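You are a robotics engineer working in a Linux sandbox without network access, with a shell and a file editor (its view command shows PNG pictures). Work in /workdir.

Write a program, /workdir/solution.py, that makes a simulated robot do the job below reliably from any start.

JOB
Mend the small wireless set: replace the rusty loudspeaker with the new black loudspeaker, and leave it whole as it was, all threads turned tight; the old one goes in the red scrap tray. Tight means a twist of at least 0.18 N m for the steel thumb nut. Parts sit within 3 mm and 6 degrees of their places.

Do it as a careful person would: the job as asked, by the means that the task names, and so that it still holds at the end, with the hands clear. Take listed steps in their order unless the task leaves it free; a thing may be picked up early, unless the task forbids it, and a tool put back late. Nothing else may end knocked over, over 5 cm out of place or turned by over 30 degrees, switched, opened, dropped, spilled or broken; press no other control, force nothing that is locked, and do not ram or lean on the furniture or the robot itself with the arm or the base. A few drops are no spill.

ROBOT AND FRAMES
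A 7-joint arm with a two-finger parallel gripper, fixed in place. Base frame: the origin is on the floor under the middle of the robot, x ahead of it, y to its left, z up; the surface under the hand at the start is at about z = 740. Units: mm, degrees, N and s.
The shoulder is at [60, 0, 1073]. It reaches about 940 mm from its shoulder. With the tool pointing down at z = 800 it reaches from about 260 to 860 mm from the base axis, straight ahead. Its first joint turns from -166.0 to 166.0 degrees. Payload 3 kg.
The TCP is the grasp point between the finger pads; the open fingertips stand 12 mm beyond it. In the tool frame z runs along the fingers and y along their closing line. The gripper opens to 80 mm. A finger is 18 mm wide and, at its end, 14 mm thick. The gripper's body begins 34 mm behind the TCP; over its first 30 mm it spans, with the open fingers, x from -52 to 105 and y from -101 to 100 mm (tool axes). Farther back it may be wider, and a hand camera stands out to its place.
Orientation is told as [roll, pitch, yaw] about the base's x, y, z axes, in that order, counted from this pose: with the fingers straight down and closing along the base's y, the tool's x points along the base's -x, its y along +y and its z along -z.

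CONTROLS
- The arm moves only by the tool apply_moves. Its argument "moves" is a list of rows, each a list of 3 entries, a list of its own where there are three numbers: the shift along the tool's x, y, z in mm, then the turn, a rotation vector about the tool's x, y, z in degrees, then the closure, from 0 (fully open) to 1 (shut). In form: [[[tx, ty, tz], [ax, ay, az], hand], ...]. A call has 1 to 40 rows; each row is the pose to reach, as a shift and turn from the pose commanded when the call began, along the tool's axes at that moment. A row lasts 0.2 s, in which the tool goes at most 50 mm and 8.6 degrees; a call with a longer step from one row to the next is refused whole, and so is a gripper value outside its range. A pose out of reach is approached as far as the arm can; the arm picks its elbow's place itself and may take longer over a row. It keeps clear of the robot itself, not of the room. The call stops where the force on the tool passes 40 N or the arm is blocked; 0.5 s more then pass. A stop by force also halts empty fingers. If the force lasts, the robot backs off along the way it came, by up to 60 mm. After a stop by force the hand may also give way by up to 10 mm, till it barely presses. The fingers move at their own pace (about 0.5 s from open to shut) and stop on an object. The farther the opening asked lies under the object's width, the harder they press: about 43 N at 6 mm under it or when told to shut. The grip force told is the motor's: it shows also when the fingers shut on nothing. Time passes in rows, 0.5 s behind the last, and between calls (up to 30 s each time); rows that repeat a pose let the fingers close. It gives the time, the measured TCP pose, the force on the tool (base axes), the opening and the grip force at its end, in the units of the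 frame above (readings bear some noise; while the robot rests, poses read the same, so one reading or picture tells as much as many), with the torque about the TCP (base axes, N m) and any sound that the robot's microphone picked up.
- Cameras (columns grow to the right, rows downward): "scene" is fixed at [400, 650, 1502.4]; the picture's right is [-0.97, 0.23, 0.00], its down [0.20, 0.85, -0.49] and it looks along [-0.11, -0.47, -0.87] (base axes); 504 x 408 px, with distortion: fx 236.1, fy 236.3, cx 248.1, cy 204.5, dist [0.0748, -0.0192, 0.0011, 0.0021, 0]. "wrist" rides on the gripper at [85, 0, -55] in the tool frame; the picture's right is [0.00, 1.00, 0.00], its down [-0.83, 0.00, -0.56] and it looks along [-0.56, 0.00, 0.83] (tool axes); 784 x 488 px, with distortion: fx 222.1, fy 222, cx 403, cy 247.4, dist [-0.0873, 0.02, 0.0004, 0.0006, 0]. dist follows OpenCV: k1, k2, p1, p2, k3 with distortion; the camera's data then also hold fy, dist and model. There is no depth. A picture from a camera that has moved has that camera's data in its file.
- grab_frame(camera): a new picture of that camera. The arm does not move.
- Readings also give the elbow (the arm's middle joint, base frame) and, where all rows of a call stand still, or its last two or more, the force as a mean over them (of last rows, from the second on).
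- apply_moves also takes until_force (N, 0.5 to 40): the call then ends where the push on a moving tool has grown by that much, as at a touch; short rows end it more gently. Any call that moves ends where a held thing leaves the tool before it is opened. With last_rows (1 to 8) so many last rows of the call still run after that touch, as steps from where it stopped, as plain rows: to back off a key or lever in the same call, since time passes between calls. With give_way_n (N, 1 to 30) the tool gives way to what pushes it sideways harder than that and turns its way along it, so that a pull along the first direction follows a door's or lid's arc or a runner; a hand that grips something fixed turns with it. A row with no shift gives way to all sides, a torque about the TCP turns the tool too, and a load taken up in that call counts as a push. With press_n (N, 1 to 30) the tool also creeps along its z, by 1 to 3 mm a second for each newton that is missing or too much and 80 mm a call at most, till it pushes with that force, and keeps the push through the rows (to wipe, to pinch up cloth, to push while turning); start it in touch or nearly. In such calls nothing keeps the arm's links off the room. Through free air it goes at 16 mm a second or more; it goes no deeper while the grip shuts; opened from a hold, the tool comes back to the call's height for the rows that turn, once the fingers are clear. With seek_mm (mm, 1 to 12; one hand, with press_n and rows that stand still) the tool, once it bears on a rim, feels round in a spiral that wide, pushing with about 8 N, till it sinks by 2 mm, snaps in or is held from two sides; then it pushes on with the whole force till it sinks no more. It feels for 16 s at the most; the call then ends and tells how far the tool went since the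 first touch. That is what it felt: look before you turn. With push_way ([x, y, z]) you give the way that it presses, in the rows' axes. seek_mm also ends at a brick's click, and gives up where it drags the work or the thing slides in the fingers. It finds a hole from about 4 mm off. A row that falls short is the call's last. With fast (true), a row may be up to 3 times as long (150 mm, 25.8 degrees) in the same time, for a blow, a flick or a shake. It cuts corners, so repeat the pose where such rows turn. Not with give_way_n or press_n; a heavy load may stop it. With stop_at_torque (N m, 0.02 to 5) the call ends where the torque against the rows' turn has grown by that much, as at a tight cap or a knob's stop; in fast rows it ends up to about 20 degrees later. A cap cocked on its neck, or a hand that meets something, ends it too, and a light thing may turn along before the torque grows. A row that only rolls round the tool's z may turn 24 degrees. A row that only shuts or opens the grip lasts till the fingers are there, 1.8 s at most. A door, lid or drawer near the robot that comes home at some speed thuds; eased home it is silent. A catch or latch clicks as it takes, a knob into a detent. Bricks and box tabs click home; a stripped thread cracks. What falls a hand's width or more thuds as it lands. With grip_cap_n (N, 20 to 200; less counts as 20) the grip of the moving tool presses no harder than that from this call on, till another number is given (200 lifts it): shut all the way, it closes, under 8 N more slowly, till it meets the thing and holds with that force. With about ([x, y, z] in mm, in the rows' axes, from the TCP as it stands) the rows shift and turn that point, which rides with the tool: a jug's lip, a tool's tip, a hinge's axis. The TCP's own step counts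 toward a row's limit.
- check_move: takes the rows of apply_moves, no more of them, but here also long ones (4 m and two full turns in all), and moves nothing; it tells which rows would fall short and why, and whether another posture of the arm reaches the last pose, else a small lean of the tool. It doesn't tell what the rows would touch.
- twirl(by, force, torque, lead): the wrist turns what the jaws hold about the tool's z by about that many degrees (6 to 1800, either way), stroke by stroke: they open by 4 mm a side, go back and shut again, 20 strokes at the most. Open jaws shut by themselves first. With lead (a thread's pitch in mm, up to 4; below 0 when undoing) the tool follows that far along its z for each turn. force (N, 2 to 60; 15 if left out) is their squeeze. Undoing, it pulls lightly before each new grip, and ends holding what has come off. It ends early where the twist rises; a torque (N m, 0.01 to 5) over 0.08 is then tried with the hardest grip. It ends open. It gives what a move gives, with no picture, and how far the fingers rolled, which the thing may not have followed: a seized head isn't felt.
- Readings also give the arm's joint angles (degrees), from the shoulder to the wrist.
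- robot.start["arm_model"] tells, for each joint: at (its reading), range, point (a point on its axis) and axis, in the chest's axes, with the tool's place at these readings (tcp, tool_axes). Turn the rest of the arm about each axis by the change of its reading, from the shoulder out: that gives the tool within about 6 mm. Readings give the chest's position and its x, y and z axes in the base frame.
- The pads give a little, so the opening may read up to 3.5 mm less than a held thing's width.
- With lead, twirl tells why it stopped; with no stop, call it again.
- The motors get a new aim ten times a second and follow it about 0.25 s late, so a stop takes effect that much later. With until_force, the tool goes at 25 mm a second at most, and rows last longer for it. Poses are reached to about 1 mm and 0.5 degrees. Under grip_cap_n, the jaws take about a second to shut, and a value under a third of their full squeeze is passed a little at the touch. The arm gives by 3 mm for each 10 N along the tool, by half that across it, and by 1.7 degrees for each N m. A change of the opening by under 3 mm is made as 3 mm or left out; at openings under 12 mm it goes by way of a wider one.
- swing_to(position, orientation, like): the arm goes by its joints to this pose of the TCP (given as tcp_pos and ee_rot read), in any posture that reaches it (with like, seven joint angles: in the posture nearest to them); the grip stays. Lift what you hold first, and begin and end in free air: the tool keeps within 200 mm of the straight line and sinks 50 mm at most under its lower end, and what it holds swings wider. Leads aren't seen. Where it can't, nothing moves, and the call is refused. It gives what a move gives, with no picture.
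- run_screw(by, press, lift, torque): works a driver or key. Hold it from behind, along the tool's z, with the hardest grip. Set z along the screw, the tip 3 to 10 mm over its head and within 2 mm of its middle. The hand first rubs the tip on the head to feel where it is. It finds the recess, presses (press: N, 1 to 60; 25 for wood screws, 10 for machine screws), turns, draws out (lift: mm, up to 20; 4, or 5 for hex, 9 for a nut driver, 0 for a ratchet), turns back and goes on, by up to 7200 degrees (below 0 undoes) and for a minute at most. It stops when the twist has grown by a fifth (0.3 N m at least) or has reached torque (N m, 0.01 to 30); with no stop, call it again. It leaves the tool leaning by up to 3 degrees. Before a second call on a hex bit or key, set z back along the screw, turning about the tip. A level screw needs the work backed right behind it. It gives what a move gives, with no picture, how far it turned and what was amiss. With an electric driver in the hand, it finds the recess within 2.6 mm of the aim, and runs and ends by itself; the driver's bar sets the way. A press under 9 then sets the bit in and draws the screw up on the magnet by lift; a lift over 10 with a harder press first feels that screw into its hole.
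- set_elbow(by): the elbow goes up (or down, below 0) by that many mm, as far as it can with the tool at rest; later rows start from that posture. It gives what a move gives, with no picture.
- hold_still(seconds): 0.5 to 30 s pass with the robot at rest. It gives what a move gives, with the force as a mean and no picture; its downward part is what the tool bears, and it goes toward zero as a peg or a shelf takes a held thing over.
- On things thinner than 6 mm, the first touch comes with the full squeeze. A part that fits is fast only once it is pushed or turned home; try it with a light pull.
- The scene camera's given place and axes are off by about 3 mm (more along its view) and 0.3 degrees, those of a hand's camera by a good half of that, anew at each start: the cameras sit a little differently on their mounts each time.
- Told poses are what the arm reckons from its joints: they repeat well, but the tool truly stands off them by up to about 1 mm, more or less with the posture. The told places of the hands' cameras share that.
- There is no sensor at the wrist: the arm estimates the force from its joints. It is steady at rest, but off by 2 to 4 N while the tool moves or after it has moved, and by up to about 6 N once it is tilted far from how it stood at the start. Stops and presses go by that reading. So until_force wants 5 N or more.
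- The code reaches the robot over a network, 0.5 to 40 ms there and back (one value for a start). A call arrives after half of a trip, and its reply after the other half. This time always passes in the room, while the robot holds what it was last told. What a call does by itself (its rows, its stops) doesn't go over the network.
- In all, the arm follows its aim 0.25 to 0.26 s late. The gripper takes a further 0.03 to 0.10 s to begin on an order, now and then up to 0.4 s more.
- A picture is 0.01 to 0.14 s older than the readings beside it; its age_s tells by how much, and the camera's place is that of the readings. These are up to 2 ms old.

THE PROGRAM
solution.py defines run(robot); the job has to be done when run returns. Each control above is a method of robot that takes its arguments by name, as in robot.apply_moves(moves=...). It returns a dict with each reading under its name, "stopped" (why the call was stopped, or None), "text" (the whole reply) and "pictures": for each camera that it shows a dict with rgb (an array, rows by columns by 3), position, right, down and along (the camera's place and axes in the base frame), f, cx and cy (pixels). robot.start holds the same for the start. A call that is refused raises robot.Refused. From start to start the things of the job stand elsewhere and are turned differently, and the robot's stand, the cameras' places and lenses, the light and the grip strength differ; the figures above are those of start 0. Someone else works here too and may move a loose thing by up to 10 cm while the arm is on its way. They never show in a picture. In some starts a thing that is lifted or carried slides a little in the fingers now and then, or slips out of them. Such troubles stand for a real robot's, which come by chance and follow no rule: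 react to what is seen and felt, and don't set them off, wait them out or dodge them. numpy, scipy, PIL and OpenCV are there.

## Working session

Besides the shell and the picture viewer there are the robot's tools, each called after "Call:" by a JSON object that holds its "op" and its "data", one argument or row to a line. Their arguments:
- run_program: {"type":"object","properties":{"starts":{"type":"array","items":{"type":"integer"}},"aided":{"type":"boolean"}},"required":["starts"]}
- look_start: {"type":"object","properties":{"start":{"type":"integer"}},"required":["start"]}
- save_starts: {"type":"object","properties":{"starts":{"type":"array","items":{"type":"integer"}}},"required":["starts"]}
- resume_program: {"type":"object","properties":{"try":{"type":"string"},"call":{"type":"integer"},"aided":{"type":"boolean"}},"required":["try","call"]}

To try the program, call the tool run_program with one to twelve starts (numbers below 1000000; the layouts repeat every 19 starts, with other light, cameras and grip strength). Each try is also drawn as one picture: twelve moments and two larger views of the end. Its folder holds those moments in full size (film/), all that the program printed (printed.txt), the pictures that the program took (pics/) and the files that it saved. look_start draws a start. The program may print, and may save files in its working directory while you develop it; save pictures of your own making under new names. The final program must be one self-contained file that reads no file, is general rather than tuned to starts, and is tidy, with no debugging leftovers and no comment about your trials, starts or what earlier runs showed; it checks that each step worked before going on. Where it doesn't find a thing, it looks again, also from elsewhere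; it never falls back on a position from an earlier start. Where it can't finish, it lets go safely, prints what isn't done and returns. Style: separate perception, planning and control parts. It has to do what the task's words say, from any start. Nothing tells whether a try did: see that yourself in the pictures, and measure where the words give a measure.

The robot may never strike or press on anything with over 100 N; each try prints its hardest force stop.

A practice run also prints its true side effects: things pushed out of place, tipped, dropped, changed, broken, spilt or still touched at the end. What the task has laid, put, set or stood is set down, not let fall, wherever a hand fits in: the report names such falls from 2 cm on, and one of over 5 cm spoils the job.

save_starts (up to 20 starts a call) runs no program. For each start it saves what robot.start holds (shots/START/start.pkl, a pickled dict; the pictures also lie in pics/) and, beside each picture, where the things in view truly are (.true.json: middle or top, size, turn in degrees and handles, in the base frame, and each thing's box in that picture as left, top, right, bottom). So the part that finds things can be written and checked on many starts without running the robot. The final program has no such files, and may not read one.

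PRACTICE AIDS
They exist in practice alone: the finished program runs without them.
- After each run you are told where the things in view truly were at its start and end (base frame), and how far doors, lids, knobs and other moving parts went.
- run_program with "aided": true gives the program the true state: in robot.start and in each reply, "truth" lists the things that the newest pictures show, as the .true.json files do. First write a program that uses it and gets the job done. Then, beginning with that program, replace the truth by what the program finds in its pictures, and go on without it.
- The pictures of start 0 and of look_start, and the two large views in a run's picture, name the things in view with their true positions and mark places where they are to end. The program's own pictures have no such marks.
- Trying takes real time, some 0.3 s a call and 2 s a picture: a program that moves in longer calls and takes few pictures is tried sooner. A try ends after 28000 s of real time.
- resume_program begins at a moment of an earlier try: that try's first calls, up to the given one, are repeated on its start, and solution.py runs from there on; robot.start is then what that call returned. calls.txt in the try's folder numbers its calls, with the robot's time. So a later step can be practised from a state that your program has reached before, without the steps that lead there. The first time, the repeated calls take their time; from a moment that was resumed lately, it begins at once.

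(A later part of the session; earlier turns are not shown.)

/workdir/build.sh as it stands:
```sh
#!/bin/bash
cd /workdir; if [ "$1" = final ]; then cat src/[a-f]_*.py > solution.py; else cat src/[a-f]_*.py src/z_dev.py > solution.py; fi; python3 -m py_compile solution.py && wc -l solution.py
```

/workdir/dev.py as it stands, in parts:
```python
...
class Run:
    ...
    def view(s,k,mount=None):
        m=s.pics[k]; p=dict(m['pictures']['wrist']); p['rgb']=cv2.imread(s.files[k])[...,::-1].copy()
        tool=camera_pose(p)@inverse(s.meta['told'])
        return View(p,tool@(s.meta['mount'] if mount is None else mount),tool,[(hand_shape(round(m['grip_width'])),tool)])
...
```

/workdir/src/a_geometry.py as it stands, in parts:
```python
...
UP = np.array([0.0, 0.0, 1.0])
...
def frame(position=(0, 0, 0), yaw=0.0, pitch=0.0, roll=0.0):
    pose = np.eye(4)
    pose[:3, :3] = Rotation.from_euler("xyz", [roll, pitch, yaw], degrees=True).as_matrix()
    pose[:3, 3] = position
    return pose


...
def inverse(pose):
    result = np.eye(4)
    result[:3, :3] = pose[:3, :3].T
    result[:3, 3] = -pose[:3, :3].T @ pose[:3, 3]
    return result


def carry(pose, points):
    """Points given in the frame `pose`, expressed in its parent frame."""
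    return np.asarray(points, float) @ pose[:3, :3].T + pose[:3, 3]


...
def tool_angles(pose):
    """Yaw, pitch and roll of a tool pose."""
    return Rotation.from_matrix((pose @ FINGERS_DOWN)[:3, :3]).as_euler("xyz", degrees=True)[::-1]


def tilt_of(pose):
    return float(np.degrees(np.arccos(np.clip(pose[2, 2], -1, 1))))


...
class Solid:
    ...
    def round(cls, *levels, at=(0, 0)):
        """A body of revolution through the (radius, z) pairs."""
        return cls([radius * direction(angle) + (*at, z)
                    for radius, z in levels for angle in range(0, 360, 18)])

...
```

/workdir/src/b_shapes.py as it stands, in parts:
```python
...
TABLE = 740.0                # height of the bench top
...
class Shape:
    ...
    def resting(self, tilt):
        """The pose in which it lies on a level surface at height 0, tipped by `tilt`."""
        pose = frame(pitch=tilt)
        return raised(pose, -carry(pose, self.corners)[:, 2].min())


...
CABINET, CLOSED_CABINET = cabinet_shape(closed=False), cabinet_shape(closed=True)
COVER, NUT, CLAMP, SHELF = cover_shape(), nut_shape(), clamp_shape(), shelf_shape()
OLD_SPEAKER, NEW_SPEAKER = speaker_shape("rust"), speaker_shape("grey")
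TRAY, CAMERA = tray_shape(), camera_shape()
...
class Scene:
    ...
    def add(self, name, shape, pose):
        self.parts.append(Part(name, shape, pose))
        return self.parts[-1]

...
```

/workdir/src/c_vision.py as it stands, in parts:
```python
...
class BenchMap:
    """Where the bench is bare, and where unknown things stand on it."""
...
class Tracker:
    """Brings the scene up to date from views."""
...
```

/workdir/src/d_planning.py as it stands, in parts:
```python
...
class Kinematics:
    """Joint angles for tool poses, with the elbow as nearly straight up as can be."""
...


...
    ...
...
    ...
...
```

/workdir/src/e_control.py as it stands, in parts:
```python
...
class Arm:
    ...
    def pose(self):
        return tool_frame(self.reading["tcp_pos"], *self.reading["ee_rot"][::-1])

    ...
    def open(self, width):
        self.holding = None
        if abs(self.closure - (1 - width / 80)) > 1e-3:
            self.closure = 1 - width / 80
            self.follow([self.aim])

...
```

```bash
        best = finder.refine(pose, (2, 0.5, 0.4, 0.3, 0.7, turn), pads)
        if best.rating < 0.75:
            starts = [moved(pose, (0, 0, -slide, 0, tip, 0), pads) for slide in (0, 4, 8) for tip in (0, -8, 8)]
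            starts += [shifted(pose, pads[:3, 0] * slide) for slide in (-6, 6)]
            if part.kind == "cover":
                starts += [turned(raised(pose, -slide), angle) for slide in (0, 5) for angle in (-8, -4, 4, 8)]
            loose = best_of(finder.refine(start, (4, 0.5, 4, 0.5, 5, turn), pads, (9, 6, 4, 2.5, 1.5, 1.5))
                            for start in starts)
            if loose.rating > best.rating + 0.06:
                best = loose
        if best.rating >= 0.35:
            pose = self._by_label(best.pose, view) if part.kind == "speaker" else best.pose
            part.in_hand = inverse(view.tool) @ pose
        return best.rating


''')
sub('b','SLOT_PITCH = 15.0  ','THREAD = 6.0                 # a nut comes off after rising this far, one mm a turn\nSLOT_PITCH = 15.0  ')

# ---------- planning
s=open('src/d_planning.py').read()
s=s[:s.index('class Trouble')]+s[s.index('class Kinematics'):s.index('class Grip:')]+'''class Grip:
    """How a kind of part is held: TCP height over its foot, finger opening, width when shut."""

    def __init__(self, height, opening, width):
        self.height, self.opening, self.width = height, opening, width


GRIPS = {"nut": Grip(14.5, 44, 25.0), "cover": Grip(19.0, 44, 21.0), "shelf": Grip(22.0, 20, 9.5),
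         "clamp": Grip(45.0, 28, 14.5), "speaker": Grip(49.0, 72, 51.0)}
CLAMP_PITCH, CLAMP_ROLL, CLAMP_BITE = 24.0, 13.5, 10.5
SPEAKER_YAWS = (60, 120, 240, 300)              # tool yaws at which the hand fits into the cabinet
PINCH_HEIGHTS = {"nut": 10.5, "clamp": 38.0}    # where a toppled part is held, along its axis
LANDINGS = {"nut": (0, 8, 16, 48, 90, 104), "clamp": (0, 10, 20, 30, 104)}      # tilts from which it settles


def clamp_grip(pose, yaw, roll=0.0):
    """The tool pose that holds the top of a clamp's tube and leans away from the stud above it.

    Returns the pose and the middle of the gripped length.
    """
    pivot = carry(pose, (0, 0, 48 - CLAMP_BITE / 2))
    in_tool = np.array([2.5, 0, 12]) + tool_frame((0, 0, 0), 0, CLAMP_PITCH)[2, :3] * CLAMP_BITE / 2
    tool = tool_frame((0, 0, 0), yaw, CLAMP_PITCH, roll)
    return shifted(tool, pivot - carry(tool, in_tool)), pivot


def lowest(shape, pose):
    return float(carry(pose, shape.corners)[:, 2].min())


def headroom(tool, part, pose):
    """How far the hand stays over the surface on which the part rests at `pose`."""
    return min(lowest(hand_shape(GRIPS[part.kind].opening), tool), lowest(CAMERA, tool) - 2) - lowest(part.shape, pose)


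class Placing:
    """A way to put the held part down: its pose at rest, and by how much the hand leans out of true to get there."""

    def __init__(self, pose, lean=0.0):
        self.pose, self.lean = pose, lean

    def tool(self, part):
        """The tool's pose when the part first touches."""
        tool = leaning(self.pose @ inverse(part.in_hand), self.lean)
        return raised(tool, self.pose[2, 3] - lowest(part.shape, tool @ part.in_hand))


class Planner:
    """Chooses grips and places.  Its methods return None where there is no way."""

    def __init__(self, scene, kinematics):
        self.scene, self.kinematics = scene, kinematics

    def clearance(self, tool, width, *skipped):
        """The room between the hand and everything else but the table."""
        clouds = [carry(pose, shape.cloud) for shape, pose in self.scene.things(*skipped)
                  if gap(pose, tool) < shape.extent + 150 + 250 * np.hypot(*tool[:2, 2])]
        points = carry(inverse(tool), np.vstack(clouds + [self.scene.bench.clutter]))
        points = points[(np.abs(points[:, :2]).max(axis=1) < 140) & (np.abs(points[:, 2] + 130) < 175)]
        if not len(points):
            return 30.0
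        return min(30.0, hand_shape(width).distance(points).min(), CAMERA.distance(points).min())

    def choose(self, options, part, now, skipped=(), least=1.0):
        """The best choice among (penalty, tool poses, choice) options whose poses are in reach and clear."""
        kinematics = self.kinematics
        best, cheapest = None, np.inf
        for penalty, tools, choice in sorted(options, key=lambda option: option[0]):
            twists = np.array([kinematics.twist(tool) for tool in (now, *tools)])
            cost = penalty + 0.1 * np.maximum(np.abs(twists[1:] + 45) - 110, 0).sum() + 0.02 * np.abs(np.diff(twists)).sum()
            if cost >= cheapest:
                continue
            room = min(self.clearance(tool, GRIPS[part.kind].opening, part, *skipped) for tool in tools)
            cost += 20 - min(room, 20)
            if room >= least and cost < cheapest:
                cost += max(kinematics.strain(raised(tool, lift)) for tool in tools for lift in (0, 90))
                if cost < cheapest:
                    best, cheapest = choice, cost
        return best

    def _choose_grip(self, grips, part, now, **options):
        return self.choose([(penalty, [tool], tool) for penalty, tool in grips], part, now, **options)

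    # ---- grips --------------------------------------------------------------

    def _upright_grips(self, part):
        """(penalty, tool pose) for the ways to hold a part from straight above."""
        if part.kind == "clamp":
            return [(0, clamp_grip(part.pose, yaw)[0]) for yaw in range(0, 360, 15)]
        if part.kind == "shelf":
            turns = [(0, 0), (0, 180)]
        elif part.kind == "cover":
            turns = [(0.5 * abs(off), side + off) for side in (90, 270) for off in (0, -20, 20, -45, 45)]
        else:
            turns = [(0, yaw_of(self.scene.cabinet.pose) - yaw_of(part.pose) + turn) for turn in range(0, 360, 15)]
        return [(penalty, part.pose @ tool_frame(UP * GRIPS[part.kind].height, turn)) for penalty, turn in turns]

    def _speaker_grips(self, pose):
        position = carry(pose, UP * GRIPS["speaker"].height)
        return [tool_frame(position, yaw_of(self.scene.cabinet.pose) + turn, 2.0) for turn in SPEAKER_YAWS]

    def _pinches(self, part):
        """(penalty, tool pose) for holding a small part across its axis; best are those that let it be set upright."""
        point = carry(part.pose, UP * PINCH_HEIGHTS[part.kind])
        way = heading(part.pose[:3, 2])
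        yaws = (way, way + 180) if 10 < tilt_of(part.pose) < 170 else range(0, 360, 45)
        for pitch in range(-24, 61, 4):
            for across, along in ((x, z) for x in (-5, -2.5, 0, 2.5, 5) for z in (1, 4, 6, 8)):
                for yaw in yaws:
                    tool = tool_frame(point, yaw, pitch) @ motion((-across, 0, -along, 0, 0, 0))
                    if headroom(tool, part, part.pose) > 1.0:
                        lean = self._lean(part, inverse(tool) @ part.pose, 2.0)
                        if lean is not None:
                            yield abs(lean) + 2 * max(abs(across), along - 3) + 0.05 * abs(pitch), tool

    @staticmethod
    def _lean(part, in_hand, room):
        """The least lean out of true at which the hand can set a part down without touching the bench."""
        axis = in_hand[:3, 2]
        pitch = np.degrees(np.arctan2(axis[0], -axis[2]))        # of the tool when the part is upright
        for tilt in LANDINGS.get(part.kind, (0,)):
            for side in (np.sign(pitch), -np.sign(pitch)):
                tool = leaning(inverse(in_hand), -side * tilt)
                if tool[2, 2] < -0.4 and headroom(tool, part, tool @ in_hand) > room:
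                    return -side * tilt
        return None

    def grip_on_seat(self, part, now):
        """The grip for a part that sits in the cabinet."""
        scene = self.scene
        if part.kind == "nut":
            position = carry(part.pose, UP * GRIPS["nut"].height)
            grips = [(0, tool_frame(position, self.kinematics.polar(position)[1] + 45))]
        elif part.kind == "clamp":
            outward = yaw_of(scene.cabinet.pose) + (0 if part.seat[0, 3] > 0 else 180)
            grips = [(2 * abs(swing - 125), clamp_grip(part.pose, outward - side * swing, side * CLAMP_ROLL)[0])
                     for side in (-1, 1) for swing in (125, 121, 129)]
        elif part.kind == "speaker":
            grips = [(0, tool) for tool in self._speaker_grips(part.pose)]
        else:
            grips = self._upright_grips(part)
        stack = [other for other in scene.parts if other.seated] + [scene.cabinet]
        return self._choose_grip(grips, part, now, skipped=stack)

    def any_grip(self, part, now):
        """A grip by which to carry a part off, however it lies."""
        if part.seated:
            return self.grip_on_seat(part, now)
        tool = None if part.toppled else self._choose_grip(self._upright_grips(part), part, now)
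        if tool is None and part.kind in PINCH_HEIGHTS:
            tool = self._choose_grip(self._pinches(part), part, now, least=0.5)
        return tool

    def grip_for_fitting(self, part, now):
        """A grip on a part on the bench that also suits its seat."""
        if part.toppled or self.scene.over_cabinet(part.pose):
            return None
        seat = self.scene.seat_of(part)
        to_seat = seat @ inverse(part.pose)
        if part.kind == "speaker":
            grips = [(0, inverse(to_seat) @ tool) for tool in self._speaker_grips(seat)]
        else:
            grips = self._upright_grips(part)
        if part.kind in ("nut", "clamp"):
            return self._choose_grip(grips, part, now)
        clear = [(penalty, [tool, to_seat @ tool], tool) for penalty, tool in grips
                 if self.clearance(tool, GRIPS[part.kind].opening, part) > 1]
        return self.choose(clear, part, now, least=-2.0)

    # ---- places -------------------------------------------------------------

    def way_to_seat(self, part, now):
        """By how much the held part is to be turned on its seat, and how near to the seat the hand can bring it."""
        seat = self.scene.seat_of(part)
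        small = part.kind in ("nut", "clamp")
        for height in range(0, 40 if small else 10, 2):
            options = [(0, [raised(turned(seat, turn), height) @ inverse(part.in_hand)], (turn, height))
                       for turn in (range(0, 360, 5) if small else (0,))]
            choice = self.choose(options, part, now, least=1.0 if small else -2.0)
            if choice:
                return choice
        return None

    def place_in_tray(self, part, now):
        """Where the tray is far off, the hand leans outward to reach it."""
        tray = self.scene.tray.pose
        outward = self.kinematics.polar(tray[:3, 3])[1]
        held_yaw = tool_angles(inverse(part.in_hand))[0]
        ways = [(turn, 0, shift) for turn in range(0, 360, 15) for shift in (0, 8)]
        ways += [way for lean in range(6, 37, 3) for way in ((0, -lean, 8), (180, lean, 8))]
        options = []
        for turn, lean, shift in ways:
            pose = frame(tray[:3, 3] + UP * TRAY_FLOOR - direction(outward) * shift, outward + turn - held_yaw)
            options.append((abs(lean) + 0.3 * shift, [leaning(pose @ inverse(part.in_hand), lean)], Placing(pose, lean)))
        return self.choose(options, part, now)

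    def parking_place(self, part, now, avoid=()):
        """A place on bare bench for the held part that leaves room for the larger parts still to come."""
        scene, bench = self.scene, self.scene.bench
        lean = self._lean(part, part.in_hand, 0.5)
        if lean is None:
            return None
        free = bench.bare.copy()
        for shape, pose in [*scene.things(), *avoid]:
            free &= ~bench.footprint(shape, pose, 15)
        if scene.cover.seated:
            for shape in (COVER, SHELF):
                if shape is not part.shape:
                    for pose in self._spots(shape, free)[:shape.extent > part.shape.extent]:
                        free &= ~bench.footprint(shape, pose, 10)
        spots = self._spots(part.shape, free)
        for least in (12.0, 4.0):
            for pose in spots:
                placings = [Placing(turned(pose, turn), lean) for turn in range(0, 360, 180 if part.shape.symmetry else 15)]
                choice = self.choose([(0, [placing.tool(part)], placing) for placing in placings], part, now, least=least)
                if choice:
                    return choice
        return None

    def _spots(self, shape, free):
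        """Poses within the free cells, the best first."""
        bench = self.scene.bench

        def distances(cells):
            return cv2.distanceTransform(cells.astype(np.uint8), cv2.DIST_L2, 5) * bench.CELL

        radius = np.linalg.norm((bench.points - self.kinematics.foot)[..., :2], axis=-1)
        to_cabinet = distances(~bench.footprint(CABINET, self.scene.cabinet.pose))
        small = shape.extent < 100
        cost = (0.1 if small else -0.01) * to_cabinet + 0.5 * np.maximum(130 - to_cabinet, 0)
        cost += 0.2 * np.maximum(radius - 650, 0) + 60 * cv2.blur(bench.mat.astype(np.float32), (21, 21))
        room = distances(free)
        middle, size = len(bench.AXIS) // 2, int(shape.extent / bench.CELL) + 2
        window = slice(middle - size, middle + size + 1)
        spots = []
        for yaw in bench.facing + np.arange(0, 180, 15 if shape.symmetry else 180):
            margin = cv2.erode(room, bench.footprint(shape, frame(yaw=yaw))[window, window].astype(np.uint8))
            total = np.where((margin > 8) & (radius > 330) & (radius < 740),
                             cost + 1.5 * np.maximum((45 if small else 25) - margin, 0), np.inf)[::2, ::2]
            for index in np.argsort(total, axis=None)[:1200:6]:
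                if np.isfinite(total.flat[index]):
                    spots.append((total.flat[index], *bench.points[::2, ::2].reshape(-1, 3)[index], yaw))
        return [frame(spot[1:4], spot[4]) for spot in sorted(spots)[:300]]


'''
s=s.replace('''                    for pose in self._spots(shape, free)[:shape.extent > part.shape.extent]:
''','''                    for pose in self._spots(shape, free)[:1]:
''').replace('''                if shape is not part.shape:
''','''                if shape.extent > part.shape.extent:
''')
open('src/d_planning.py','w').write(s)
E
cat > src/f_job.py <<'E'
# =============================================================================
# The job
# =============================================================================

class Lookout:
    """Takes the hand camera to where it can see things."""

    SURVEY_HEIGHT = TABLE + 320

    def __init__(self, robot, arm, scene):
        self.robot, self.arm, self.scene = robot, arm, scene
        self.kinematics = arm.kinematics
        self.camera = WristCamera(robot.start)
        self.tracker = Tracker(scene)

    def look(self):
        return self.camera.view(self.robot.grab_frame(camera="wrist")["pictures"]["wrist"], self.arm.width)

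    def look_from(self, position, twist=0.0, pitch=0.0):
        yaw = self.kinematics.polar(position)[1] - twist
        self.arm.travel(self.kinematics.drawn_in(tool_frame(position, yaw, pitch)))
        return self.look()

    def survey(self):
        """Find the set, calibrate the camera on it, then find the tray and the new loudspeaker and map the bench."""
        scene = self.scene
        bearings = [-20, 15, 50]
        if self.kinematics.polar(self.arm.pose[:3, 3])[1] > 15:
            bearings.reverse()
        self.arm.open(80)
        views = [self.look_from(self.kinematics.place(540, bearing, self.SURVEY_HEIGHT)) for bearing in bearings]
        cover = self._scan(views, COVER, TABLE + SEATS["cover"], 0.55)
        scene.cabinet = scene.add("cabinet", CABINET, raised(cover, -SEATS["cover"]))
        scene.cover = scene.add_seated("back cover", COVER)
        nuts = [scene.add_seated("thumb nut", NUT, side * STUD_U) for side in (-1, 1)]
        self._calibrate()
        for view in views:
            view.camera = view.tool @ self.camera.mount
        self.tracker.learn_colours(views)
        speaker = scene.add("new loudspeaker", NEW_SPEAKER, self._scan(views, NEW_SPEAKER, TABLE, Tracker.SURE))
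        scene.tray = scene.add("scrap tray", TRAY, self._scan(views, TRAY, TABLE, Tracker.LIKELY))
        scene.bench = BenchMap(views, self.tracker.palette, scene.things())
        return nuts, speaker

    def _scan(self, views, shape, height, enough):
        """Search the whole bench for a shape, adding views until it is found."""
        further = [(660, 35), (660, 0), (540, -55), (420, 0), (420, 50), (540, 85)]
        sightings = []
        while True:
            for view in views[len(sightings):]:
                ahead = self.kinematics.place(620, self.kinematics.polar(view.tool[:3, 3])[1], height)
                finder = Finder([view], shape, self.tracker.palette, self.scene.things())
                sightings.append(finder.search(frame(ahead), 380, shape.symmetry / 2)[0])
            if best_of(sightings).rating >= enough:
                return best_of(sightings).pose
            if not further:
                raise Trouble(f"the {shape.name} was not found")
            views.append(self.look_from(self.kinematics.place(*further.pop(0), self.SURVEY_HEIGHT)))

    def _calibrate(self):
        """Look at the cover's slots from all round to learn where the camera sits on the hand."""
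        scene = self.scene
        for _ in range(3):
            views = [self.look_from(carry(scene.cabinet.pose, (along, 0, height)), twist, pitch)
                     for along, height, twist, pitch in ((50, 190, 90, 0), (0, 200, 0, -15), (-50, 190, 0, 0),
                                                         (-50, 190, -90, 0), (50, 190, -180, 0), (0, 230, 0, 25))]
            finder = self.tracker.finder(views, scene.cover)
            finder.others = []
            pose = Finder(views[-1:], COVER).search(scene.cover.pose, 140, 30)[0].pose
            pose = self.camera.calibrate(views, COVER, pose).pose
            pose = best_of(finder.refine(pose @ frame((slots * SLOT_PITCH, 0, 0)), reaches=(1.5,))
                           for slots in range(-4, 5)).pose
            sighting = self.camera.calibrate(views, COVER, pose)
            scene.place_cabinet(sighting.pose)
            if sighting.rating > 0.78:
                return
            self.camera.mount = self.camera.told_mount
        raise Trouble("the camera could not be calibrated")

    def look_into_cabinet(self):
        """A view from above in which the cabinet shows."""
        self.arm.open(80)
        for height, twist in ((200, 0), (260, -90), (320, 0), (320, 90)):
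            before = self.scene.cabinet.pose
            view = self.look_from(carry(before, UP * height), twist, 15)
            if self.tracker.spot_cabinet(view) and gap(before, self.scene.cabinet.pose) < 30:
                return view
        raise Trouble("the cabinet was not found")

    def locate(self, part):
        """Find a part from where the hand is, or else from other viewpoints."""
        if not self.tracker.spot(part, self.look()):
            self.search(part)

    def search(self, part):
        """Look for a part from over where it was last, then from farther round."""
        self.arm.open(80)
        centre = part.pose[:3, 3] * (1, 1, 0)
        radius, bearing = self.kinematics.polar(centre)
        viewpoints = [(centre, 210, 0), (centre, 210, -150), (centre, 290, -70), (centre, 290, 70)]
        viewpoints += [(self.kinematics.place(max(radius + outward, 400), bearing + aside, 0), 260, 0)
                       for aside in (0, -20, 20, -40, 40) for outward in (-130, 130)]
        for position, height, twist in viewpoints:
            view = self.look_from(position + UP * (TABLE + height), twist, 15)
            if part.astray:
                self.tracker.spot_cabinet(view)
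            if not part.seated:
                part.pose = shifted(part.pose, (position - part.pose[:3, 3]) * (1, 1, 0))
            if self.tracker.spot(part, view, radius=0.8 * height):
                return
        raise Trouble(f"the {part.name} was not found")


class Handler:
    """Picks parts up, puts them down and works them on and off the studs."""

    NUT_TORQUE = 0.3
    STROKE = 290.0
    PROBES = [np.zeros(3)] + [radius * direction(360 * (k + 0.5 * (radius > 2)) / count)
                              for radius, count in ((1.4, 6), (2.7, 10)) for k in range(count)]

    def __init__(self, arm, scene, lookout, planner):
        self.arm, self.scene, self.lookout, self.planner = arm, scene, lookout, planner
        self.tracker = lookout.tracker

    # ---- taking -------------------------------------------------------------

    def _reach_for(self, part, tool):
        """Bring the open fingers round a part; gives up if that is not where it was thought to be."""
        arm = self.arm
        in_cabinet = self.scene.over_cabinet(part.pose)
        low = max(TABLE + STUD_TOP + 26 - tool[2, 3], 30) if in_cabinet else 30
        high = TABLE + 220 - tool[2, 3] if in_cabinet else 110
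        offset = tool[:3, 3] - carry(part.pose, UP * GRIPS[part.kind].height)
        planned = part.pose
        arm.open(GRIPS[part.kind].opening)
        for hover in (self.planner.kinematics.drawn_in(raised(tool, high)), raised(tool, low)):
            arm.travel(hover)
            viewpoint = arm.aim
            self.lookout.locate(part)
            change = twist_of(inverse(planned) @ part.pose)
            if arm.aim is not viewpoint or np.linalg.norm(change[:3]) > 8 or np.linalg.norm(change[3:]) > 6:
                return False
        if part.shape.symmetry or part.kind == "speaker":
            tool = part.pose @ inverse(planned) @ tool
        else:
            tool = shifted(tool, carry(part.pose, UP * GRIPS[part.kind].height) + offset - tool[:3, 3])
        if gap(arm.aim, tool) > 1.5:
            arm.move(raised(tool, low))
        touched = arm.feel(raised(tool, 10), 9, step=5)
        if not touched:
            arm.aim = arm.pose
            touched = arm.feel(tool, 9, step=3) and arm.pose[2, 3] > tool[2, 3] + 2
        if touched:
            arm.move(raised(arm.aim, tool[2, 3] + low - arm.aim[2, 3]))
        return not touched

    def grip(self, part, choose):
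        """Shut the fingers on a part; `choose` plans the grip."""
        arm, grip = self.arm, GRIPS[part.kind]
        for _ in range(8):
            tool = choose(part, arm.aim)
            if tool is None:
                raise Trouble(f"the hand cannot get at the {part.name}")
            if self._reach_for(part, tool):
                if arm.shut(grip.width):
                    return
                arm.open(grip.opening)
                arm.move(raised(arm.aim, 90))
                part.astray = not part.seated
        raise Trouble(f"the {part.name} could not be gripped")

    def take(self, part, choose):
        """Grip a part, free it from the cabinet if it is in there, and lift it."""
        arm = self.arm
        self.grip(part, choose)
        seated, pose = part.seated, part.pose
        if seated and part.kind == "nut":
            pose = self._unscrew(part)
        gripped = arm.aim
        part.in_hand = inverse(arm.pose) @ pose
        part.in_hand = shifted(part.in_hand, (0, -carry(part.in_hand, UP * 0.8 * GRIPS[part.kind].height)[1], 0))
        part.seated = part.astray = False
        if seated and part.kind == "clamp":
            self._level_hand(part)
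        rise = TABLE + STUD_TOP + 12 - lowest(part.shape, arm.pose @ part.in_hand)
        if not self.scene.over_cabinet(pose):
            arm.move(raised(arm.aim, 25))
        elif arm.feel(raised(arm.aim, max(rise, 10)), 16, step=5):
            arm.feel(gripped, 8, step=5)
            self.let_go()
            raise Trouble(f"the {part.name} does not come free")
        self.tracker.measure_held(self.lookout.look())

    def _level_hand(self, clamp):
        """Raise a clamp on its stud while the hand, which had to tip into the cabinet, comes level."""
        arm = self.arm
        level, pivot = clamp_grip(clamp.pose, tool_angles(arm.aim)[0])
        swing = twist_of(inverse(frame(pivot)) @ level @ inverse(arm.aim) @ frame(pivot))
        clamp.in_hand = inverse(level) @ raised(clamp.pose, -4)
        arm.follow([raised(moved(arm.aim, swing * share, frame(pivot)), (CLAMP_BITE + 11) * share)
                    for share in (1 / 3, 2 / 3, 1)])

    # ---- putting down -------------------------------------------------------

    def lose(self, part):
        """Note that the part is no longer in the fingers."""
        pose = self.arm.pose @ part.in_hand
        part.pose = frame((*pose[:2, 3], TABLE), yaw_of(pose))
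        part.in_hand, part.astray = None, True

    def let_go(self):
        """Open the fingers and draw the hand up."""
        arm, part = self.arm, self.scene.held
        self.lose(part)
        arm.open(GRIPS[part.kind].opening)
        over_studs = TABLE + STUD_TOP + 60 - arm.aim[2, 3] if self.scene.over_cabinet(part.pose) else 0
        arm.move(raised(arm.aim, max(over_studs, 80)))

    def _carry(self, tool):
        part = self.scene.held
        self.arm.travel(tool, hanging=max(12, tool[2, 3] - lowest(part.shape, tool @ part.in_hand)))

    def _lower(self, placing):
        """Lower the held part until it touches; tells whether that was at the right height."""
        arm, part = self.arm, self.scene.held
        tool = placing.tool(part)
        if not arm.feel(raised(tool, 7), 8, step=5):
            arm.feel(raised(tool, -5), 5, step=1.5)
        landed = arm.pose[2, 3] < tool[2, 3] + 5
        if not landed:
            arm.move(raised(tool, 60))
        return landed

    def park(self):
        """Set the held part down on bare bench, as nearly upright as the grip allows."""
        part, avoid = self.scene.held, []
        for _ in range(4):
            placing = self.planner.parking_place(part, self.arm.aim, avoid)
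            if placing is None:
                break
            self._carry(raised(placing.tool(part), 45))
            self.tracker.measure_held(self.lookout.look())
            if self._lower(placing):
                self.let_go()
                part.astray = bool(placing.lean)
                return self.lookout.locate(part)
            avoid.append((part.shape, placing.pose))
        raise Trouble(f"no place was found for the {part.name}")

    def lay_in_tray(self):
        """Under a leaning hand the loudspeaker lands on its edge, then levels itself between the loosened fingers."""
        arm, part, tray = self.arm, self.scene.held, self.scene.tray
        for _ in range(3):
            before = tray.pose
            placing = self.planner.place_in_tray(part, arm.aim)
            if placing is None:
                raise Trouble("the hand cannot reach into the tray")
            self._carry(raised(placing.tool(part), 85))
            view = self.lookout.look()
            self.tracker.measure_held(view)
            self.tracker.spot(tray, view)
            if gap(before, tray.pose) < 5 and self._lower(placing):
                if placing.lean:
                    arm.feel(leaning(placing.pose @ inverse(part.in_hand), placing.lean), 15, grip_cap_n=20)
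                self.let_go()
                part.pose = raised(part.pose, TRAY_FLOOR)
                return
        raise Trouble("the old loudspeaker did not get into the tray")

    # ---- fitting ------------------------------------------------------------

    def insert(self):
        """Bring the held part onto its seat and let it go."""
        arm, scene, part = self.arm, self.scene, self.scene.held
        top = STUD_TOP - SEATS[part.kind]
        for _ in range(4):
            way, before, in_hand = self.planner.way_to_seat(part, arm.aim), scene.cabinet.pose, part.in_hand
            if way is None:
                raise Trouble(f"the hand cannot bring the {part.name} to its seat")
            turn, short = way

            def over_seat(height):
                return raised(turned(scene.seat_of(part), turn), height) @ inverse(part.in_hand)

            self._carry(over_seat(top + 60))
            view = self.lookout.look()
            self.tracker.measure_held(view)
            self.tracker.spot_cabinet(view)
            slid = twist_of(inverse(in_hand) @ part.in_hand)
            if gap(before, scene.cabinet.pose) < 8 and np.abs(slid).max() < 3:
                break
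        entry = 4.0 if part.kind == "speaker" else top
        self._carry(over_seat(top + 12))
        if entry < top and arm.feel(over_seat(entry + 12), 9, step=5):
            raise Trouble(f"something is in the way of the {part.name}")
        tool = self._thread(over_seat, entry)
        if part.kind == "nut":
            arm.feel(raised(tool, THREAD - 3), 6, step=1.5)
        elif part.kind != "speaker" and not arm.feel(raised(tool, short + 6), 14, step=5):
            arm.feel(raised(tool, short or -4), 7, step=1.5)
        self.let_go()

    def _thread(self, over_seat, entry):
        """Feel the held part past the height at which it has to be lined up; returns the tool's pose at the seat."""
        arm = self.arm
        for number, offset in enumerate(self.PROBES):
            if number % 3 == 0:
                view = self.lookout.look()
                self.tracker.measure_held(view)
                self.tracker.follow_cabinet(view)
            tool = shifted(over_seat(0), offset)
            arm.settle(raised(tool, entry + 3))
            arm.feel(raised(tool, entry - 6), 6, step=1.5)
            if arm.pose[2, 3] < tool[2, 3] + entry - 2.8:
                return tool
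            arm.move(raised(arm.aim, 10))
        raise Trouble(f"the {self.scene.held.name} does not go onto its seat")

    # ---- nuts ---------------------------------------------------------------

    def _rise(self, nut):
        return nut.pose[2, 3] - self.scene.seat_of(nut)[2, 3]

    def _regrip(self, nut, rise, back, check):
        """Open, roll back as far as the wrist allows and shut again; returns the nut's height on its thread."""
        arm, grip = self.arm, GRIPS["nut"]
        arm.open(36)
        if check and self.tracker.on_seat(nut, self.lookout.look()):
            rise = float(np.clip(self._rise(nut), 0, THREAD))
        nut.pose = raised(nut.pose, rise - self._rise(nut))
        arm.move(shifted(arm.aim, carry(nut.pose, UP * grip.height) - arm.aim[:3, 3]))
        arm.roll(np.clip(back * self.STROKE, *arm.roll_room()))
        return rise

    def _unscrew(self, nut):
        """Turn the gripped nut until it is loose on its stud; returns its pose."""
        arm, width = self.arm, GRIPS["nut"].width
        rise, checked = max(self._rise(nut), 0.0), False
        for _ in range(20):
            angle = max(arm.roll_room()[0], -self.STROKE)
            turn, _ = arm.roll(angle, -np.clip(THREAD - rise, 0, -angle / 360))
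            rise -= turn / 360
            if checked and rise > THREAD + 0.6:
                arm.shut(width)
                return frame(carry(arm.pose, UP * GRIPS["nut"].height))
            check = not checked and rise > THREAD - 1.7
            seen = self._regrip(nut, min(rise, THREAD), 1, check)
            if check:
                checked, rise = seen > min(rise, THREAD) - 0.8, min(seen, rise)
            if not arm.shut(width, 30):
                break
        raise Trouble("a thumb nut does not come off")

    def screw_down(self, nut):
        """Turn a nut that rests on its stud down and tight."""
        arm, grip = self.arm, GRIPS["nut"]
        self.grip(nut, self.planner.grip_on_seat)
        rise = max(self._rise(nut), 0.0)
        for _ in range(20):
            angle = min(arm.roll_room()[1], self.STROKE)
            turn, stopped = arm.roll(angle, min(angle / 360, rise + 0.3), stop_at_torque=self.NUT_TORQUE, grip_cap_n=25)
            rise = max(rise - turn / 360, 0)
            rise = self._regrip(nut, rise, -1, check=stopped or rise == 0)
            if rise < 0.8 and (stopped or rise < 0.3) and arm.tighten(self.NUT_TORQUE):
                arm.open(grip.opening)
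                arm.move(raised(arm.aim, 50))
                if self.tracker.on_seat(nut, self.lookout.look()) and self._rise(nut) < 1.5:
                    return
                break
            if not arm.shut(grip.width, 25):
                break
        raise Trouble("a thumb nut is not tight")


class Job:
    """The steps of the repair.  Each can be begun again from wherever a mishap has left its part."""

    ATTEMPTS = 6

    def __init__(self, robot):
        kinematics = Kinematics(robot.start)
        self.scene = Scene()
        self.arm = Arm(robot, kinematics)
        self.lookout = Lookout(robot, self.arm, self.scene)
        self.tracker = self.lookout.tracker
        self.planner = Planner(self.scene, kinematics)
        self.handler = Handler(self.arm, self.scene, self.lookout, self.planner)
        self.nuts = self.shelf = self.clamps = self.old = self.new = None

    def stages(self):
        return [("find the set, the new loudspeaker and the tray", self.survey),
                ("take off the thumb nuts and the back cover", self.open_back),
                ("take out the shelf and the clamps", self.clear_inside),
                ("lay the old loudspeaker in the scrap tray", lambda: self.persist(self.scrap, self.old)),
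                ("fit the new loudspeaker", lambda: self.persist(self.fit, self.new)),
                ("put back the clamps, the shelf and the back cover", self.refill),
                ("turn the thumb nuts tight", self.close_back),
                ("check the result", self.inspect)]

    def survey(self):
        self.nuts, self.new = self.lookout.survey()

    def open_back(self):
        for part in (*self.nuts, self.scene.cover):
            self.persist(self.put_aside, part)

    def clear_inside(self):
        """The new loudspeaker and the shelf are to sit turned as the old one and the shelf sit now."""
        scene = self.scene
        view = self.lookout.look_into_cabinet()
        self.shelf = scene.add_seated("shelf", SHELF)
        finder = self.tracker.finder([view], self.shelf)
        turn = max((0, 180), key=lambda turn: finder.askew(turned(self.shelf.pose, turn)).rating)
        self.shelf.seat, self.shelf.pose = turned(self.shelf.seat, turn), turned(self.shelf.pose, turn)
        self.persist(self.put_aside, self.shelf)
        self.clamps = [scene.add_seated("clamp", CLAMP, side * STUD_U) for side in (-1, 1)]
        self.old = scene.add_seated("old loudspeaker", OLD_SPEAKER)
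        turn = label_yaw(self.lookout.look_into_cabinet(), self.old.pose) - yaw_of(scene.cabinet.pose)
        self.old.seat = self.new.seat = turned(self.old.seat, turn)
        for clamp in self.clamps:
            self.persist(self.put_aside, clamp)

    def refill(self):
        for part in (*self.clamps, self.shelf, self.scene.cover):
            self.persist(self.fit, part)

    def close_back(self):
        for nut in self.nuts:
            self.persist(self.fasten, nut)

    def inspect(self):
        self.lookout.search(self.old)
        self.persist(self.scrap, self.old)
        view = self.lookout.look_into_cabinet()
        for part in (self.scene.cover, *self.nuts):
            if not self.tracker.on_seat(part, view):
                raise Trouble(f"the {part.name} does not show on its seat")

    # ---- steps for one part -------------------------------------------------

    def persist(self, step, part):
        """Do a step, sorting things out and beginning again when it goes wrong."""
        for attempt in range(self.ATTEMPTS):
            try:
                if attempt:
                    self.regroup(part)
                return step(part)
            except Trouble as trouble:
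                if isinstance(trouble, Dropped) and self.scene.held:
                    self.handler.lose(part)
                if attempt == self.ATTEMPTS - 1:
                    raise

    def regroup(self, part):
        """Get the hand empty and clear, and see where the part is."""
        self.withdraw()
        if self.scene.held:
            self.handler.park()
        else:
            part.seated, part.astray = False, True
            self.lookout.search(part)

    def withdraw(self):
        """Draw the hand straight up, with what it holds."""
        arm, part = self.arm, self.scene.held
        arm.aim = arm.pose
        if part is None:
            arm.open(max(arm.width + 8, 20) if arm.width < 72 else 80)
        hanging = 30 if part is None else arm.aim[2, 3] - lowest(part.shape, arm.aim @ part.in_hand)
        rise = Arm.CLEAR + hanging - arm.aim[2, 3]
        if rise > 0:
            arm.feel(raised(arm.aim, rise), 20, step=5)

    def put_aside(self, part):
        if self.scene.over_cabinet(part.pose):
            self.handler.take(part, self.planner.any_grip)
            self.handler.park()

    def scrap(self, part):
        scene = self.scene
        self.lookout.search(scene.tray)
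        if not scene.in_tray(part):
            self.handler.take(part, self.planner.any_grip)
            self.handler.lay_in_tray()
            self.lookout.locate(part)
            self.lookout.locate(scene.tray)
            if not scene.in_tray(part):
                raise Trouble(f"the {part.name} does not lie in the tray")

    def fit(self, part):
        if part.seated:
            return
        for _ in range(5):
            if self.planner.grip_for_fitting(part, self.arm.aim) is not None:
                break
            self.handler.take(part, self.planner.any_grip)
            self.handler.park()
        self.handler.take(part, self.planner.grip_for_fitting)
        self.handler.insert()
        self.lookout.locate(part)
        if not part.seated:
            raise Trouble(f"the {part.name} does not sit right")

    def fasten(self, nut):
        self.fit(nut)
        self.handler.screw_down(nut)

    def give_up(self):
        """Leave nothing in the fingers and the hand clear."""
        for action in (self.withdraw, self.handler.park, self.handler.lower_and_let_go, self.withdraw):
            try:
                if self.scene.held or action == self.withdraw:
                    action()
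            except Trouble:
                if self.scene.held and not self.arm.holding:
                    self.handler.lose(self.scene.held)


def run(robot):
    job = Job(robot)
    stages = job.stages()
    for number, (_, stage) in enumerate(stages):
        try:
            stage()
        except (Trouble, robot.Refused) as trouble:
            job.give_up()
            print(f"Stopped: {trouble}.  Not done: " + "; ".join(name for name, _ in stages[number:]) + ".")
            return
    print("The set is mended.")


E
python3 - <<'E'
import sys; sys.path.insert(0,'/workdir')
from ed import sub
sub('f','''    def _carry(self, tool):''','''    def lower_and_let_go(self):
        """Leave the held part on whatever is under it."""
        self.arm.feel(raised(self.arm.aim, TABLE - self.arm.aim[2, 3]), 7, step=4)
        self.let_go()

    def _carry(self, tool):''')
sub('c','def calibrate(self, views, shape, pose, others):','def calibrate(self, views, shape, pose):')
sub('c','spread, others, reaches=(8, 6','spread, reaches=(8, 6')
sub('f','''            finder = self.tracker.finder(views, scene.cover)
            finder.others = []
''','')
sub('f','best_of(finder.refine(pose @ frame((slots * SLOT_PITCH, 0, 0)), reaches=(1.5,))','best_of(Finder(views, COVER).refine(pose @ frame((slots * SLOT_PITCH, 0, 0)), reaches=(1.5,))')
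s=open('/workdir/src/z_dev.py').read()
s=s[:s.index('def run(robot):')].replace("mount=j.camera.mount,bench=j.palette.bench if j.palette else None,parts=[(p.name,p.pose,p.in_hand,p.seated) for p in j.scene.parts]","mount=j.lookout.camera.mount,bench=j.tracker.palette.bench if j.tracker.palette else None,parts=[(p.name,p.pose,p.in_hand,p.seated,p.astray,p.seat) for p in j.scene.parts]")
s=s.replace('''        print(f"[{s.n} t{s.last['t']:.0f} p{len(s.pics)-1}]",*a); s.f.write('   # '+' '.join(map(str,a))+'\\n')''','''        line=f"[{s.n} t{s.last['t']:.0f} p{len(s.pics)-1}] "+' '.join(map(str,a)); s.g.write(line+'\\n'); s.g.flush(); s.f.write('   # '+' '.join(map(str,a))+'\\n')
        if str(a[0]).startswith('!'): print(line)''').replace("s.job=None;","s.g=open('steps.log','w'); s.job=None;")
s+='''real_run=run
def run(robot):
    tap=Tap(robot); R=[]
    def hook(cls,name,after=None,before=None):
        f=getattr(cls,name)
        def g(self,*a,**k):
            if before: before(self,*a)
            r=f(self,*a,**k)
            if after: after(r,self,*a)
            return r
        setattr(cls,name,g)
    hook(Job,'__init__',lambda r,j,*a:setattr(tap,'job',j))
    hook(Finder,'refine',lambda r,*a:R.append(r.rating))
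    def top():
        v=f"{max(R):.2f}/{len(R)}" if R else ''; R.clear(); return v
    clr=lambda *a:R.clear()
    cab=lambda t:(t.scene.cabinet.pose[:2,3],round(yaw_of(t.scene.cabinet.pose),2),tap.err(t.scene.cabinet,t.scene.cabinet.pose)[:22])
    hook(Tracker,'_spot_loose',lambda r,t,p,*a:tap.say(' loose',p.name,r,top(),p.pose[:3,3],tap.err(p,p.pose)),clr)
    hook(Tracker,'on_seat',lambda r,t,p,*a:tap.say(' seat',p.name,r,top(),twist_of(inverse(t.scene.seat_of(p))@p.pose),tap.err(p,p.pose)),clr)
    hook(Tracker,'spot_cabinet',lambda r,t,*a:tap.say('  cab',r,top(),*cab(t)),clr)
    hook(Tracker,'follow_cabinet',lambda r,t,*a:tap.say('  cab+',top(),*cab(t)),clr)
    H={}
    def held(r,t,v):
        p=t.scene.held; d=twist_of(inverse(H[0])@p.in_hand)
        tap.say('!slid' if np.abs(d).max()>3 else ' held',p.name,round(r,2),len(R),p.in_hand[:3,3],'d',d.round(1),'w',tap.job.arm.width,tap.err(p,v.tool@p.in_hand))
    hook(Tracker,'measure_held',held,lambda t,v:(R.clear(),H.update({0:t.scene.held.in_hand})))
    hook(Lookout,'_scan',lambda r,j,v,sh,*a:tap.say(' scan',sh.name,top(),len(v),r[:3,3],round(yaw_of(r),1)),clr)
    hook(WristCamera,'calibrate',lambda r,c,*a:tap.say(' calib',round(r.rating,2),twist_of(inverse(c.told_mount)@c.mount),r.pose[:3,3]))
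    N=[0]
    hook(Arm,'settle',lambda r,a,t,*x:(N.__setitem__(0,N[0]+1),tap.say(' settle',a.pose[:3,3]-t[:3,3])))
    hook(Handler,'_thread',lambda r,h,*a:N[0]>1 and tap.say('!probes',h.scene.held.name,N[0]),lambda *a:N.__setitem__(0,0))
    hook(Arm,'shut',lambda r,a,*x:r or tap.say('!shut missed',a.width))
    hook(Arm,'tighten',lambda r,a,*x:tap.say(' tighten',r,a.reading['stopped'],a.reading.get('fingers rolled')))
    hook(Handler,'_reach_for',lambda r,h,p,t:r or tap.say('!reach again',p.name,p.pose[:3,3].round()))
    hook(BenchMap,'__init__',lambda r,b,*a:pickle.dump({k:v for k,v in b.__dict__.items() if k!='points'},open('bench.pkl','wb')))
    for c,ns in((Job,('put_aside','fit','scrap','fasten','regroup','inspect')),(Handler,('take','park','insert','screw_down','lay_in_tray')),(Lookout,('search',))):
        for n in ns: hook(c,n,None,lambda j,*a,n=n:tap.say(n.upper(),a[0].name if a and hasattr(a[0],'name') else ''))
    hook(Handler,'_lower',lambda r,h,p:tap.say(' lower' if r else '!lower',r,p.pose[:3,3],'lean',p.lean,'dz',round(h.arm.pose[2,3]-p.tool(h.scene.held)[2,3],1)))
    def trouble(self,*a): Exception.__init__(self,*a); tap.say('!TROUBLE',*a,tap.last['tcp_pos'])
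    Trouble.__init__=trouble
    t0=time.process_time()
    try: main(Job(tap),tap) if 'main' in globals() else real_run(tap)
    except Exception: tap.say('!EXCEPTION'); print(traceback.format_exc()[-1100:])
    tap.say('!END cpu',round(time.process_time()-t0)); cam=tap.job.lookout.camera
    pickle.dump(dict(start={k:v for k,v in robot.start.items() if k!='pictures'},told=cam.told_mount,mount=cam.mount,pics=tap.pics),open('meta.pkl','wb'))
'''
open('/workdir/src/z_dev.py','w').write(s)
E
./build.sh; python3 -m pyflakes solution.py 2>&1 | head
```

```text
2141 solution.py
python3.13: No module named pyflakes
```

```bash
cd /workdir; wc -l src/*; ./build.sh; cat >> dev.py <<'E'

def load_scene(r,k,bench_from=None):
    sc=Scene(); sh={'cabinet':CABINET,'back cover':COVER,'thumb nut':NUT,'new loudspeaker':NEW_SPEAKER,'old loudspeaker':OLD_SPEAKER,'scrap tray':TRAY,'shelf':SHELF,'clamp':CLAMP}
    for p in r.pics[k]['parts']:
        q=sc.add(p[0],sh[p[0]],p[1]); q.in_hand=p[2]; q.seated=p[3]
        if len(p)>4: q.astray,q.seat=p[4],p[5]
        elif q.seated: q.seat=inverse(sc.parts[0].pose)@q.pose
    g=lambda n:next((p for p in sc.parts if p.name==n),None)
    sc.cabinet,sc.cover,sc.tray=g('cabinet'),g('back cover'),g('scrap tray')
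    try:
        b=BenchMap.__new__(BenchMap); b.__dict__.update(pickle.load(open(r.dir+'/bench.pkl','rb')))
        b.points=np.stack(np.broadcast_arrays(*np.meshgrid(b.AXIS,b.AXIS),TABLE),axis=-1); sc.bench=b
    except FileNotFoundError:
        sc.bench=BenchMap([r.view(i) for i in range(3)],r.palette,[(p.shape,p.pose) for p in sc.parts if p.kind in('cabinet','tray') or p.name[:3]=='new'])
    t=Tracker(sc); t.palette=r.palette
    return sc,t,Planner(sc,Kinematics(r.meta['start']))
E
cat > t1.py <<'E'
from dev import *
r=Run(21,14); sc,tr,pl=load_scene(r,12)
now=r.view(12).tool
for shape in (NUT,CLAMP):
  for where in ('bench','cover'):
    if where=='cover' and shape is CLAMP: continue
    for tilt in shape.tilts:
        for yaw in (0,100):
            base=frame((560,0,740),yaw) if where=='bench' else frame(carry(sc.cabinet.pose,(55,12,100)),yaw)
            p=sc.add('x',shape,base@shape.resting(tilt)); t0=time.time()
            tool=pl.any_grip(p,now); t1=time.time()
            if tool is None: print(shape.name,where,tilt,yaw,'NO GRIP',round(t1-t0,1)); sc.parts.pop(); continue
            p.in_hand=inverse(tool)@p.pose; q=pl.parking_place(p,tool)
            print(shape.name,where,tilt,yaw,'pick',tool_angles(tool).round(),'pt',carry(p.in_hand,UP*PINCH_HEIGHTS[p.kind]).round(1),
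                  'place',q and (q.pose[:2,3],q.lean,tool_angles(q.tool(p)).round(),round(tilt_of(q.tool(p)@p.in_hand)),round(headroom(q.tool(p),p,q.tool(p)@p.in_hand),1)),round(t1-t0,1),round(time.time()-t1,1))
            sc.parts.pop()
E
python3 t1.py
```

```text
   156 src/a_geometry.py
   311 src/b_shapes.py
   568 src/c_vision.py
   325 src/d_planning.py
   171 src/e_control.py
   535 src/f_job.py
    75 src/z_dev.py
  2141 total
2141 solution.py
nut bench 0 0 pick [69.  0.  0.] pt [0. 0. 4.] place (array([ 520., -450.]), np.float64(-0.0), array([25.,  0.,  0.]), 0, 2.5) 0.1 0.3
nut bench 0 100 pick [69.  0.  0.] pt [0. 0. 4.] place (array([ 520., -450.]), np.float64(-0.0), array([30.,  0.,  0.]), 0, 2.5) 0.0 0.3
nut bench 48 0 pick [180.  24.   0.] pt [5. 0. 8.] place (array([ 520., -450.]), np.float64(-48.0), array([76., 24., -0.]), 48, 3.3) 1.6 0.3
nut bench 48 100 pick [100.  20.  -0.] pt [ 2.5 -0.   6. ] place (array([ 520., -450.]), np.float64(0.0), array([ 60., -28.,   0.]), 0, 2.2) 0.2 0.3
nut bench 90 0 pick [180.  24.   0.] pt [ 5. -0.  8.] place (array([ 520., -450.]), np.float64(-90.0), array([75., 24., -0.]), 90, 3.7) 1.8 0.3
nut bench 90 100 pick [100.  48.   0.] pt [-0. -0.  8.] place (array([ 520., -450.]), np.float64(8.0), array([ 60., -34.,  -0.]), 8, 3.1) 0.2 0.3
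nut bench 180 0 NO GRIP 0.1
nut bench 180 100 NO GRIP 0.1
nut cover 0 0 pick [84.  0.  0.] pt [0. 0. 4.] place (array([ 520., -450.]), np.float64(-0.0), array([70.,  0.,  0.]), 0, 2.5) 0.1 0.3
nut cover 0 100 pick [84.  0.  0.] pt [0. 0. 4.] place (array([ 520., -450.]), np.float64(-0.0), array([60.,  0.,  0.]), 0, 2.5) 0.1 0.3
nut cover 48 0 pick [ 0. 12.  0.] pt [5. 0. 8.] place (array([ 520., -450.]), np.float64(0.0), array([-15., -36.,   0.]), 0, 3.0) 0.8 0.3
nut cover 48 100 pick [100.  20.  -0.] pt [ 2.5 -0.   6. ] place (array([ 520., -450.]), np.float64(0.0), array([ 76., -28.,   0.]), 0, 2.2) 0.7 0.3
nut cover 90 0 pick [180. -24.   0.] pt [-2.5 -0.   4. ] place (array([ 520., -450.]), np.float64(-16.0), array([-105.,   50.,    0.]), 16, 2.0) 0.3 0.4
nut cover 90 100 pick [100.  52.   0.] pt [-2.5 -0.   8. ] place (array([ 520., -450.]), np.float64(8.0), array([ 76., -30.,   0.]), 8, 2.2) 0.3 0.3
nut cover 180 0 NO GRIP 0.1
nut cover 180 100 NO GRIP 0.1
clamp bench 0 0 pick [150.  24.   0.] pt [ 2.7  0.  11.5] place (array([ 520., -450.]), np.float64(-0.0), array([91., 24.,  0.]), 0, 32.8) 0.0 0.3
clamp bench 0 100 pick [150.  24.   0.] pt [ 2.7  0.  11.5] place (array([ 520., -450.]), np.float64(-0.0), array([96., 24.,  0.]), 0, 32.8) 0.0 0.3
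clamp bench 104 0 NO GRIP 0.9
clamp bench 104 100 pick [100.  48.   0.] pt [-2.5  0.   6. ] place (array([ 520., -450.]), np.float64(10.0), array([ 46., -46.,  -0.]), 10, 9.0) 0.1 0.3
```

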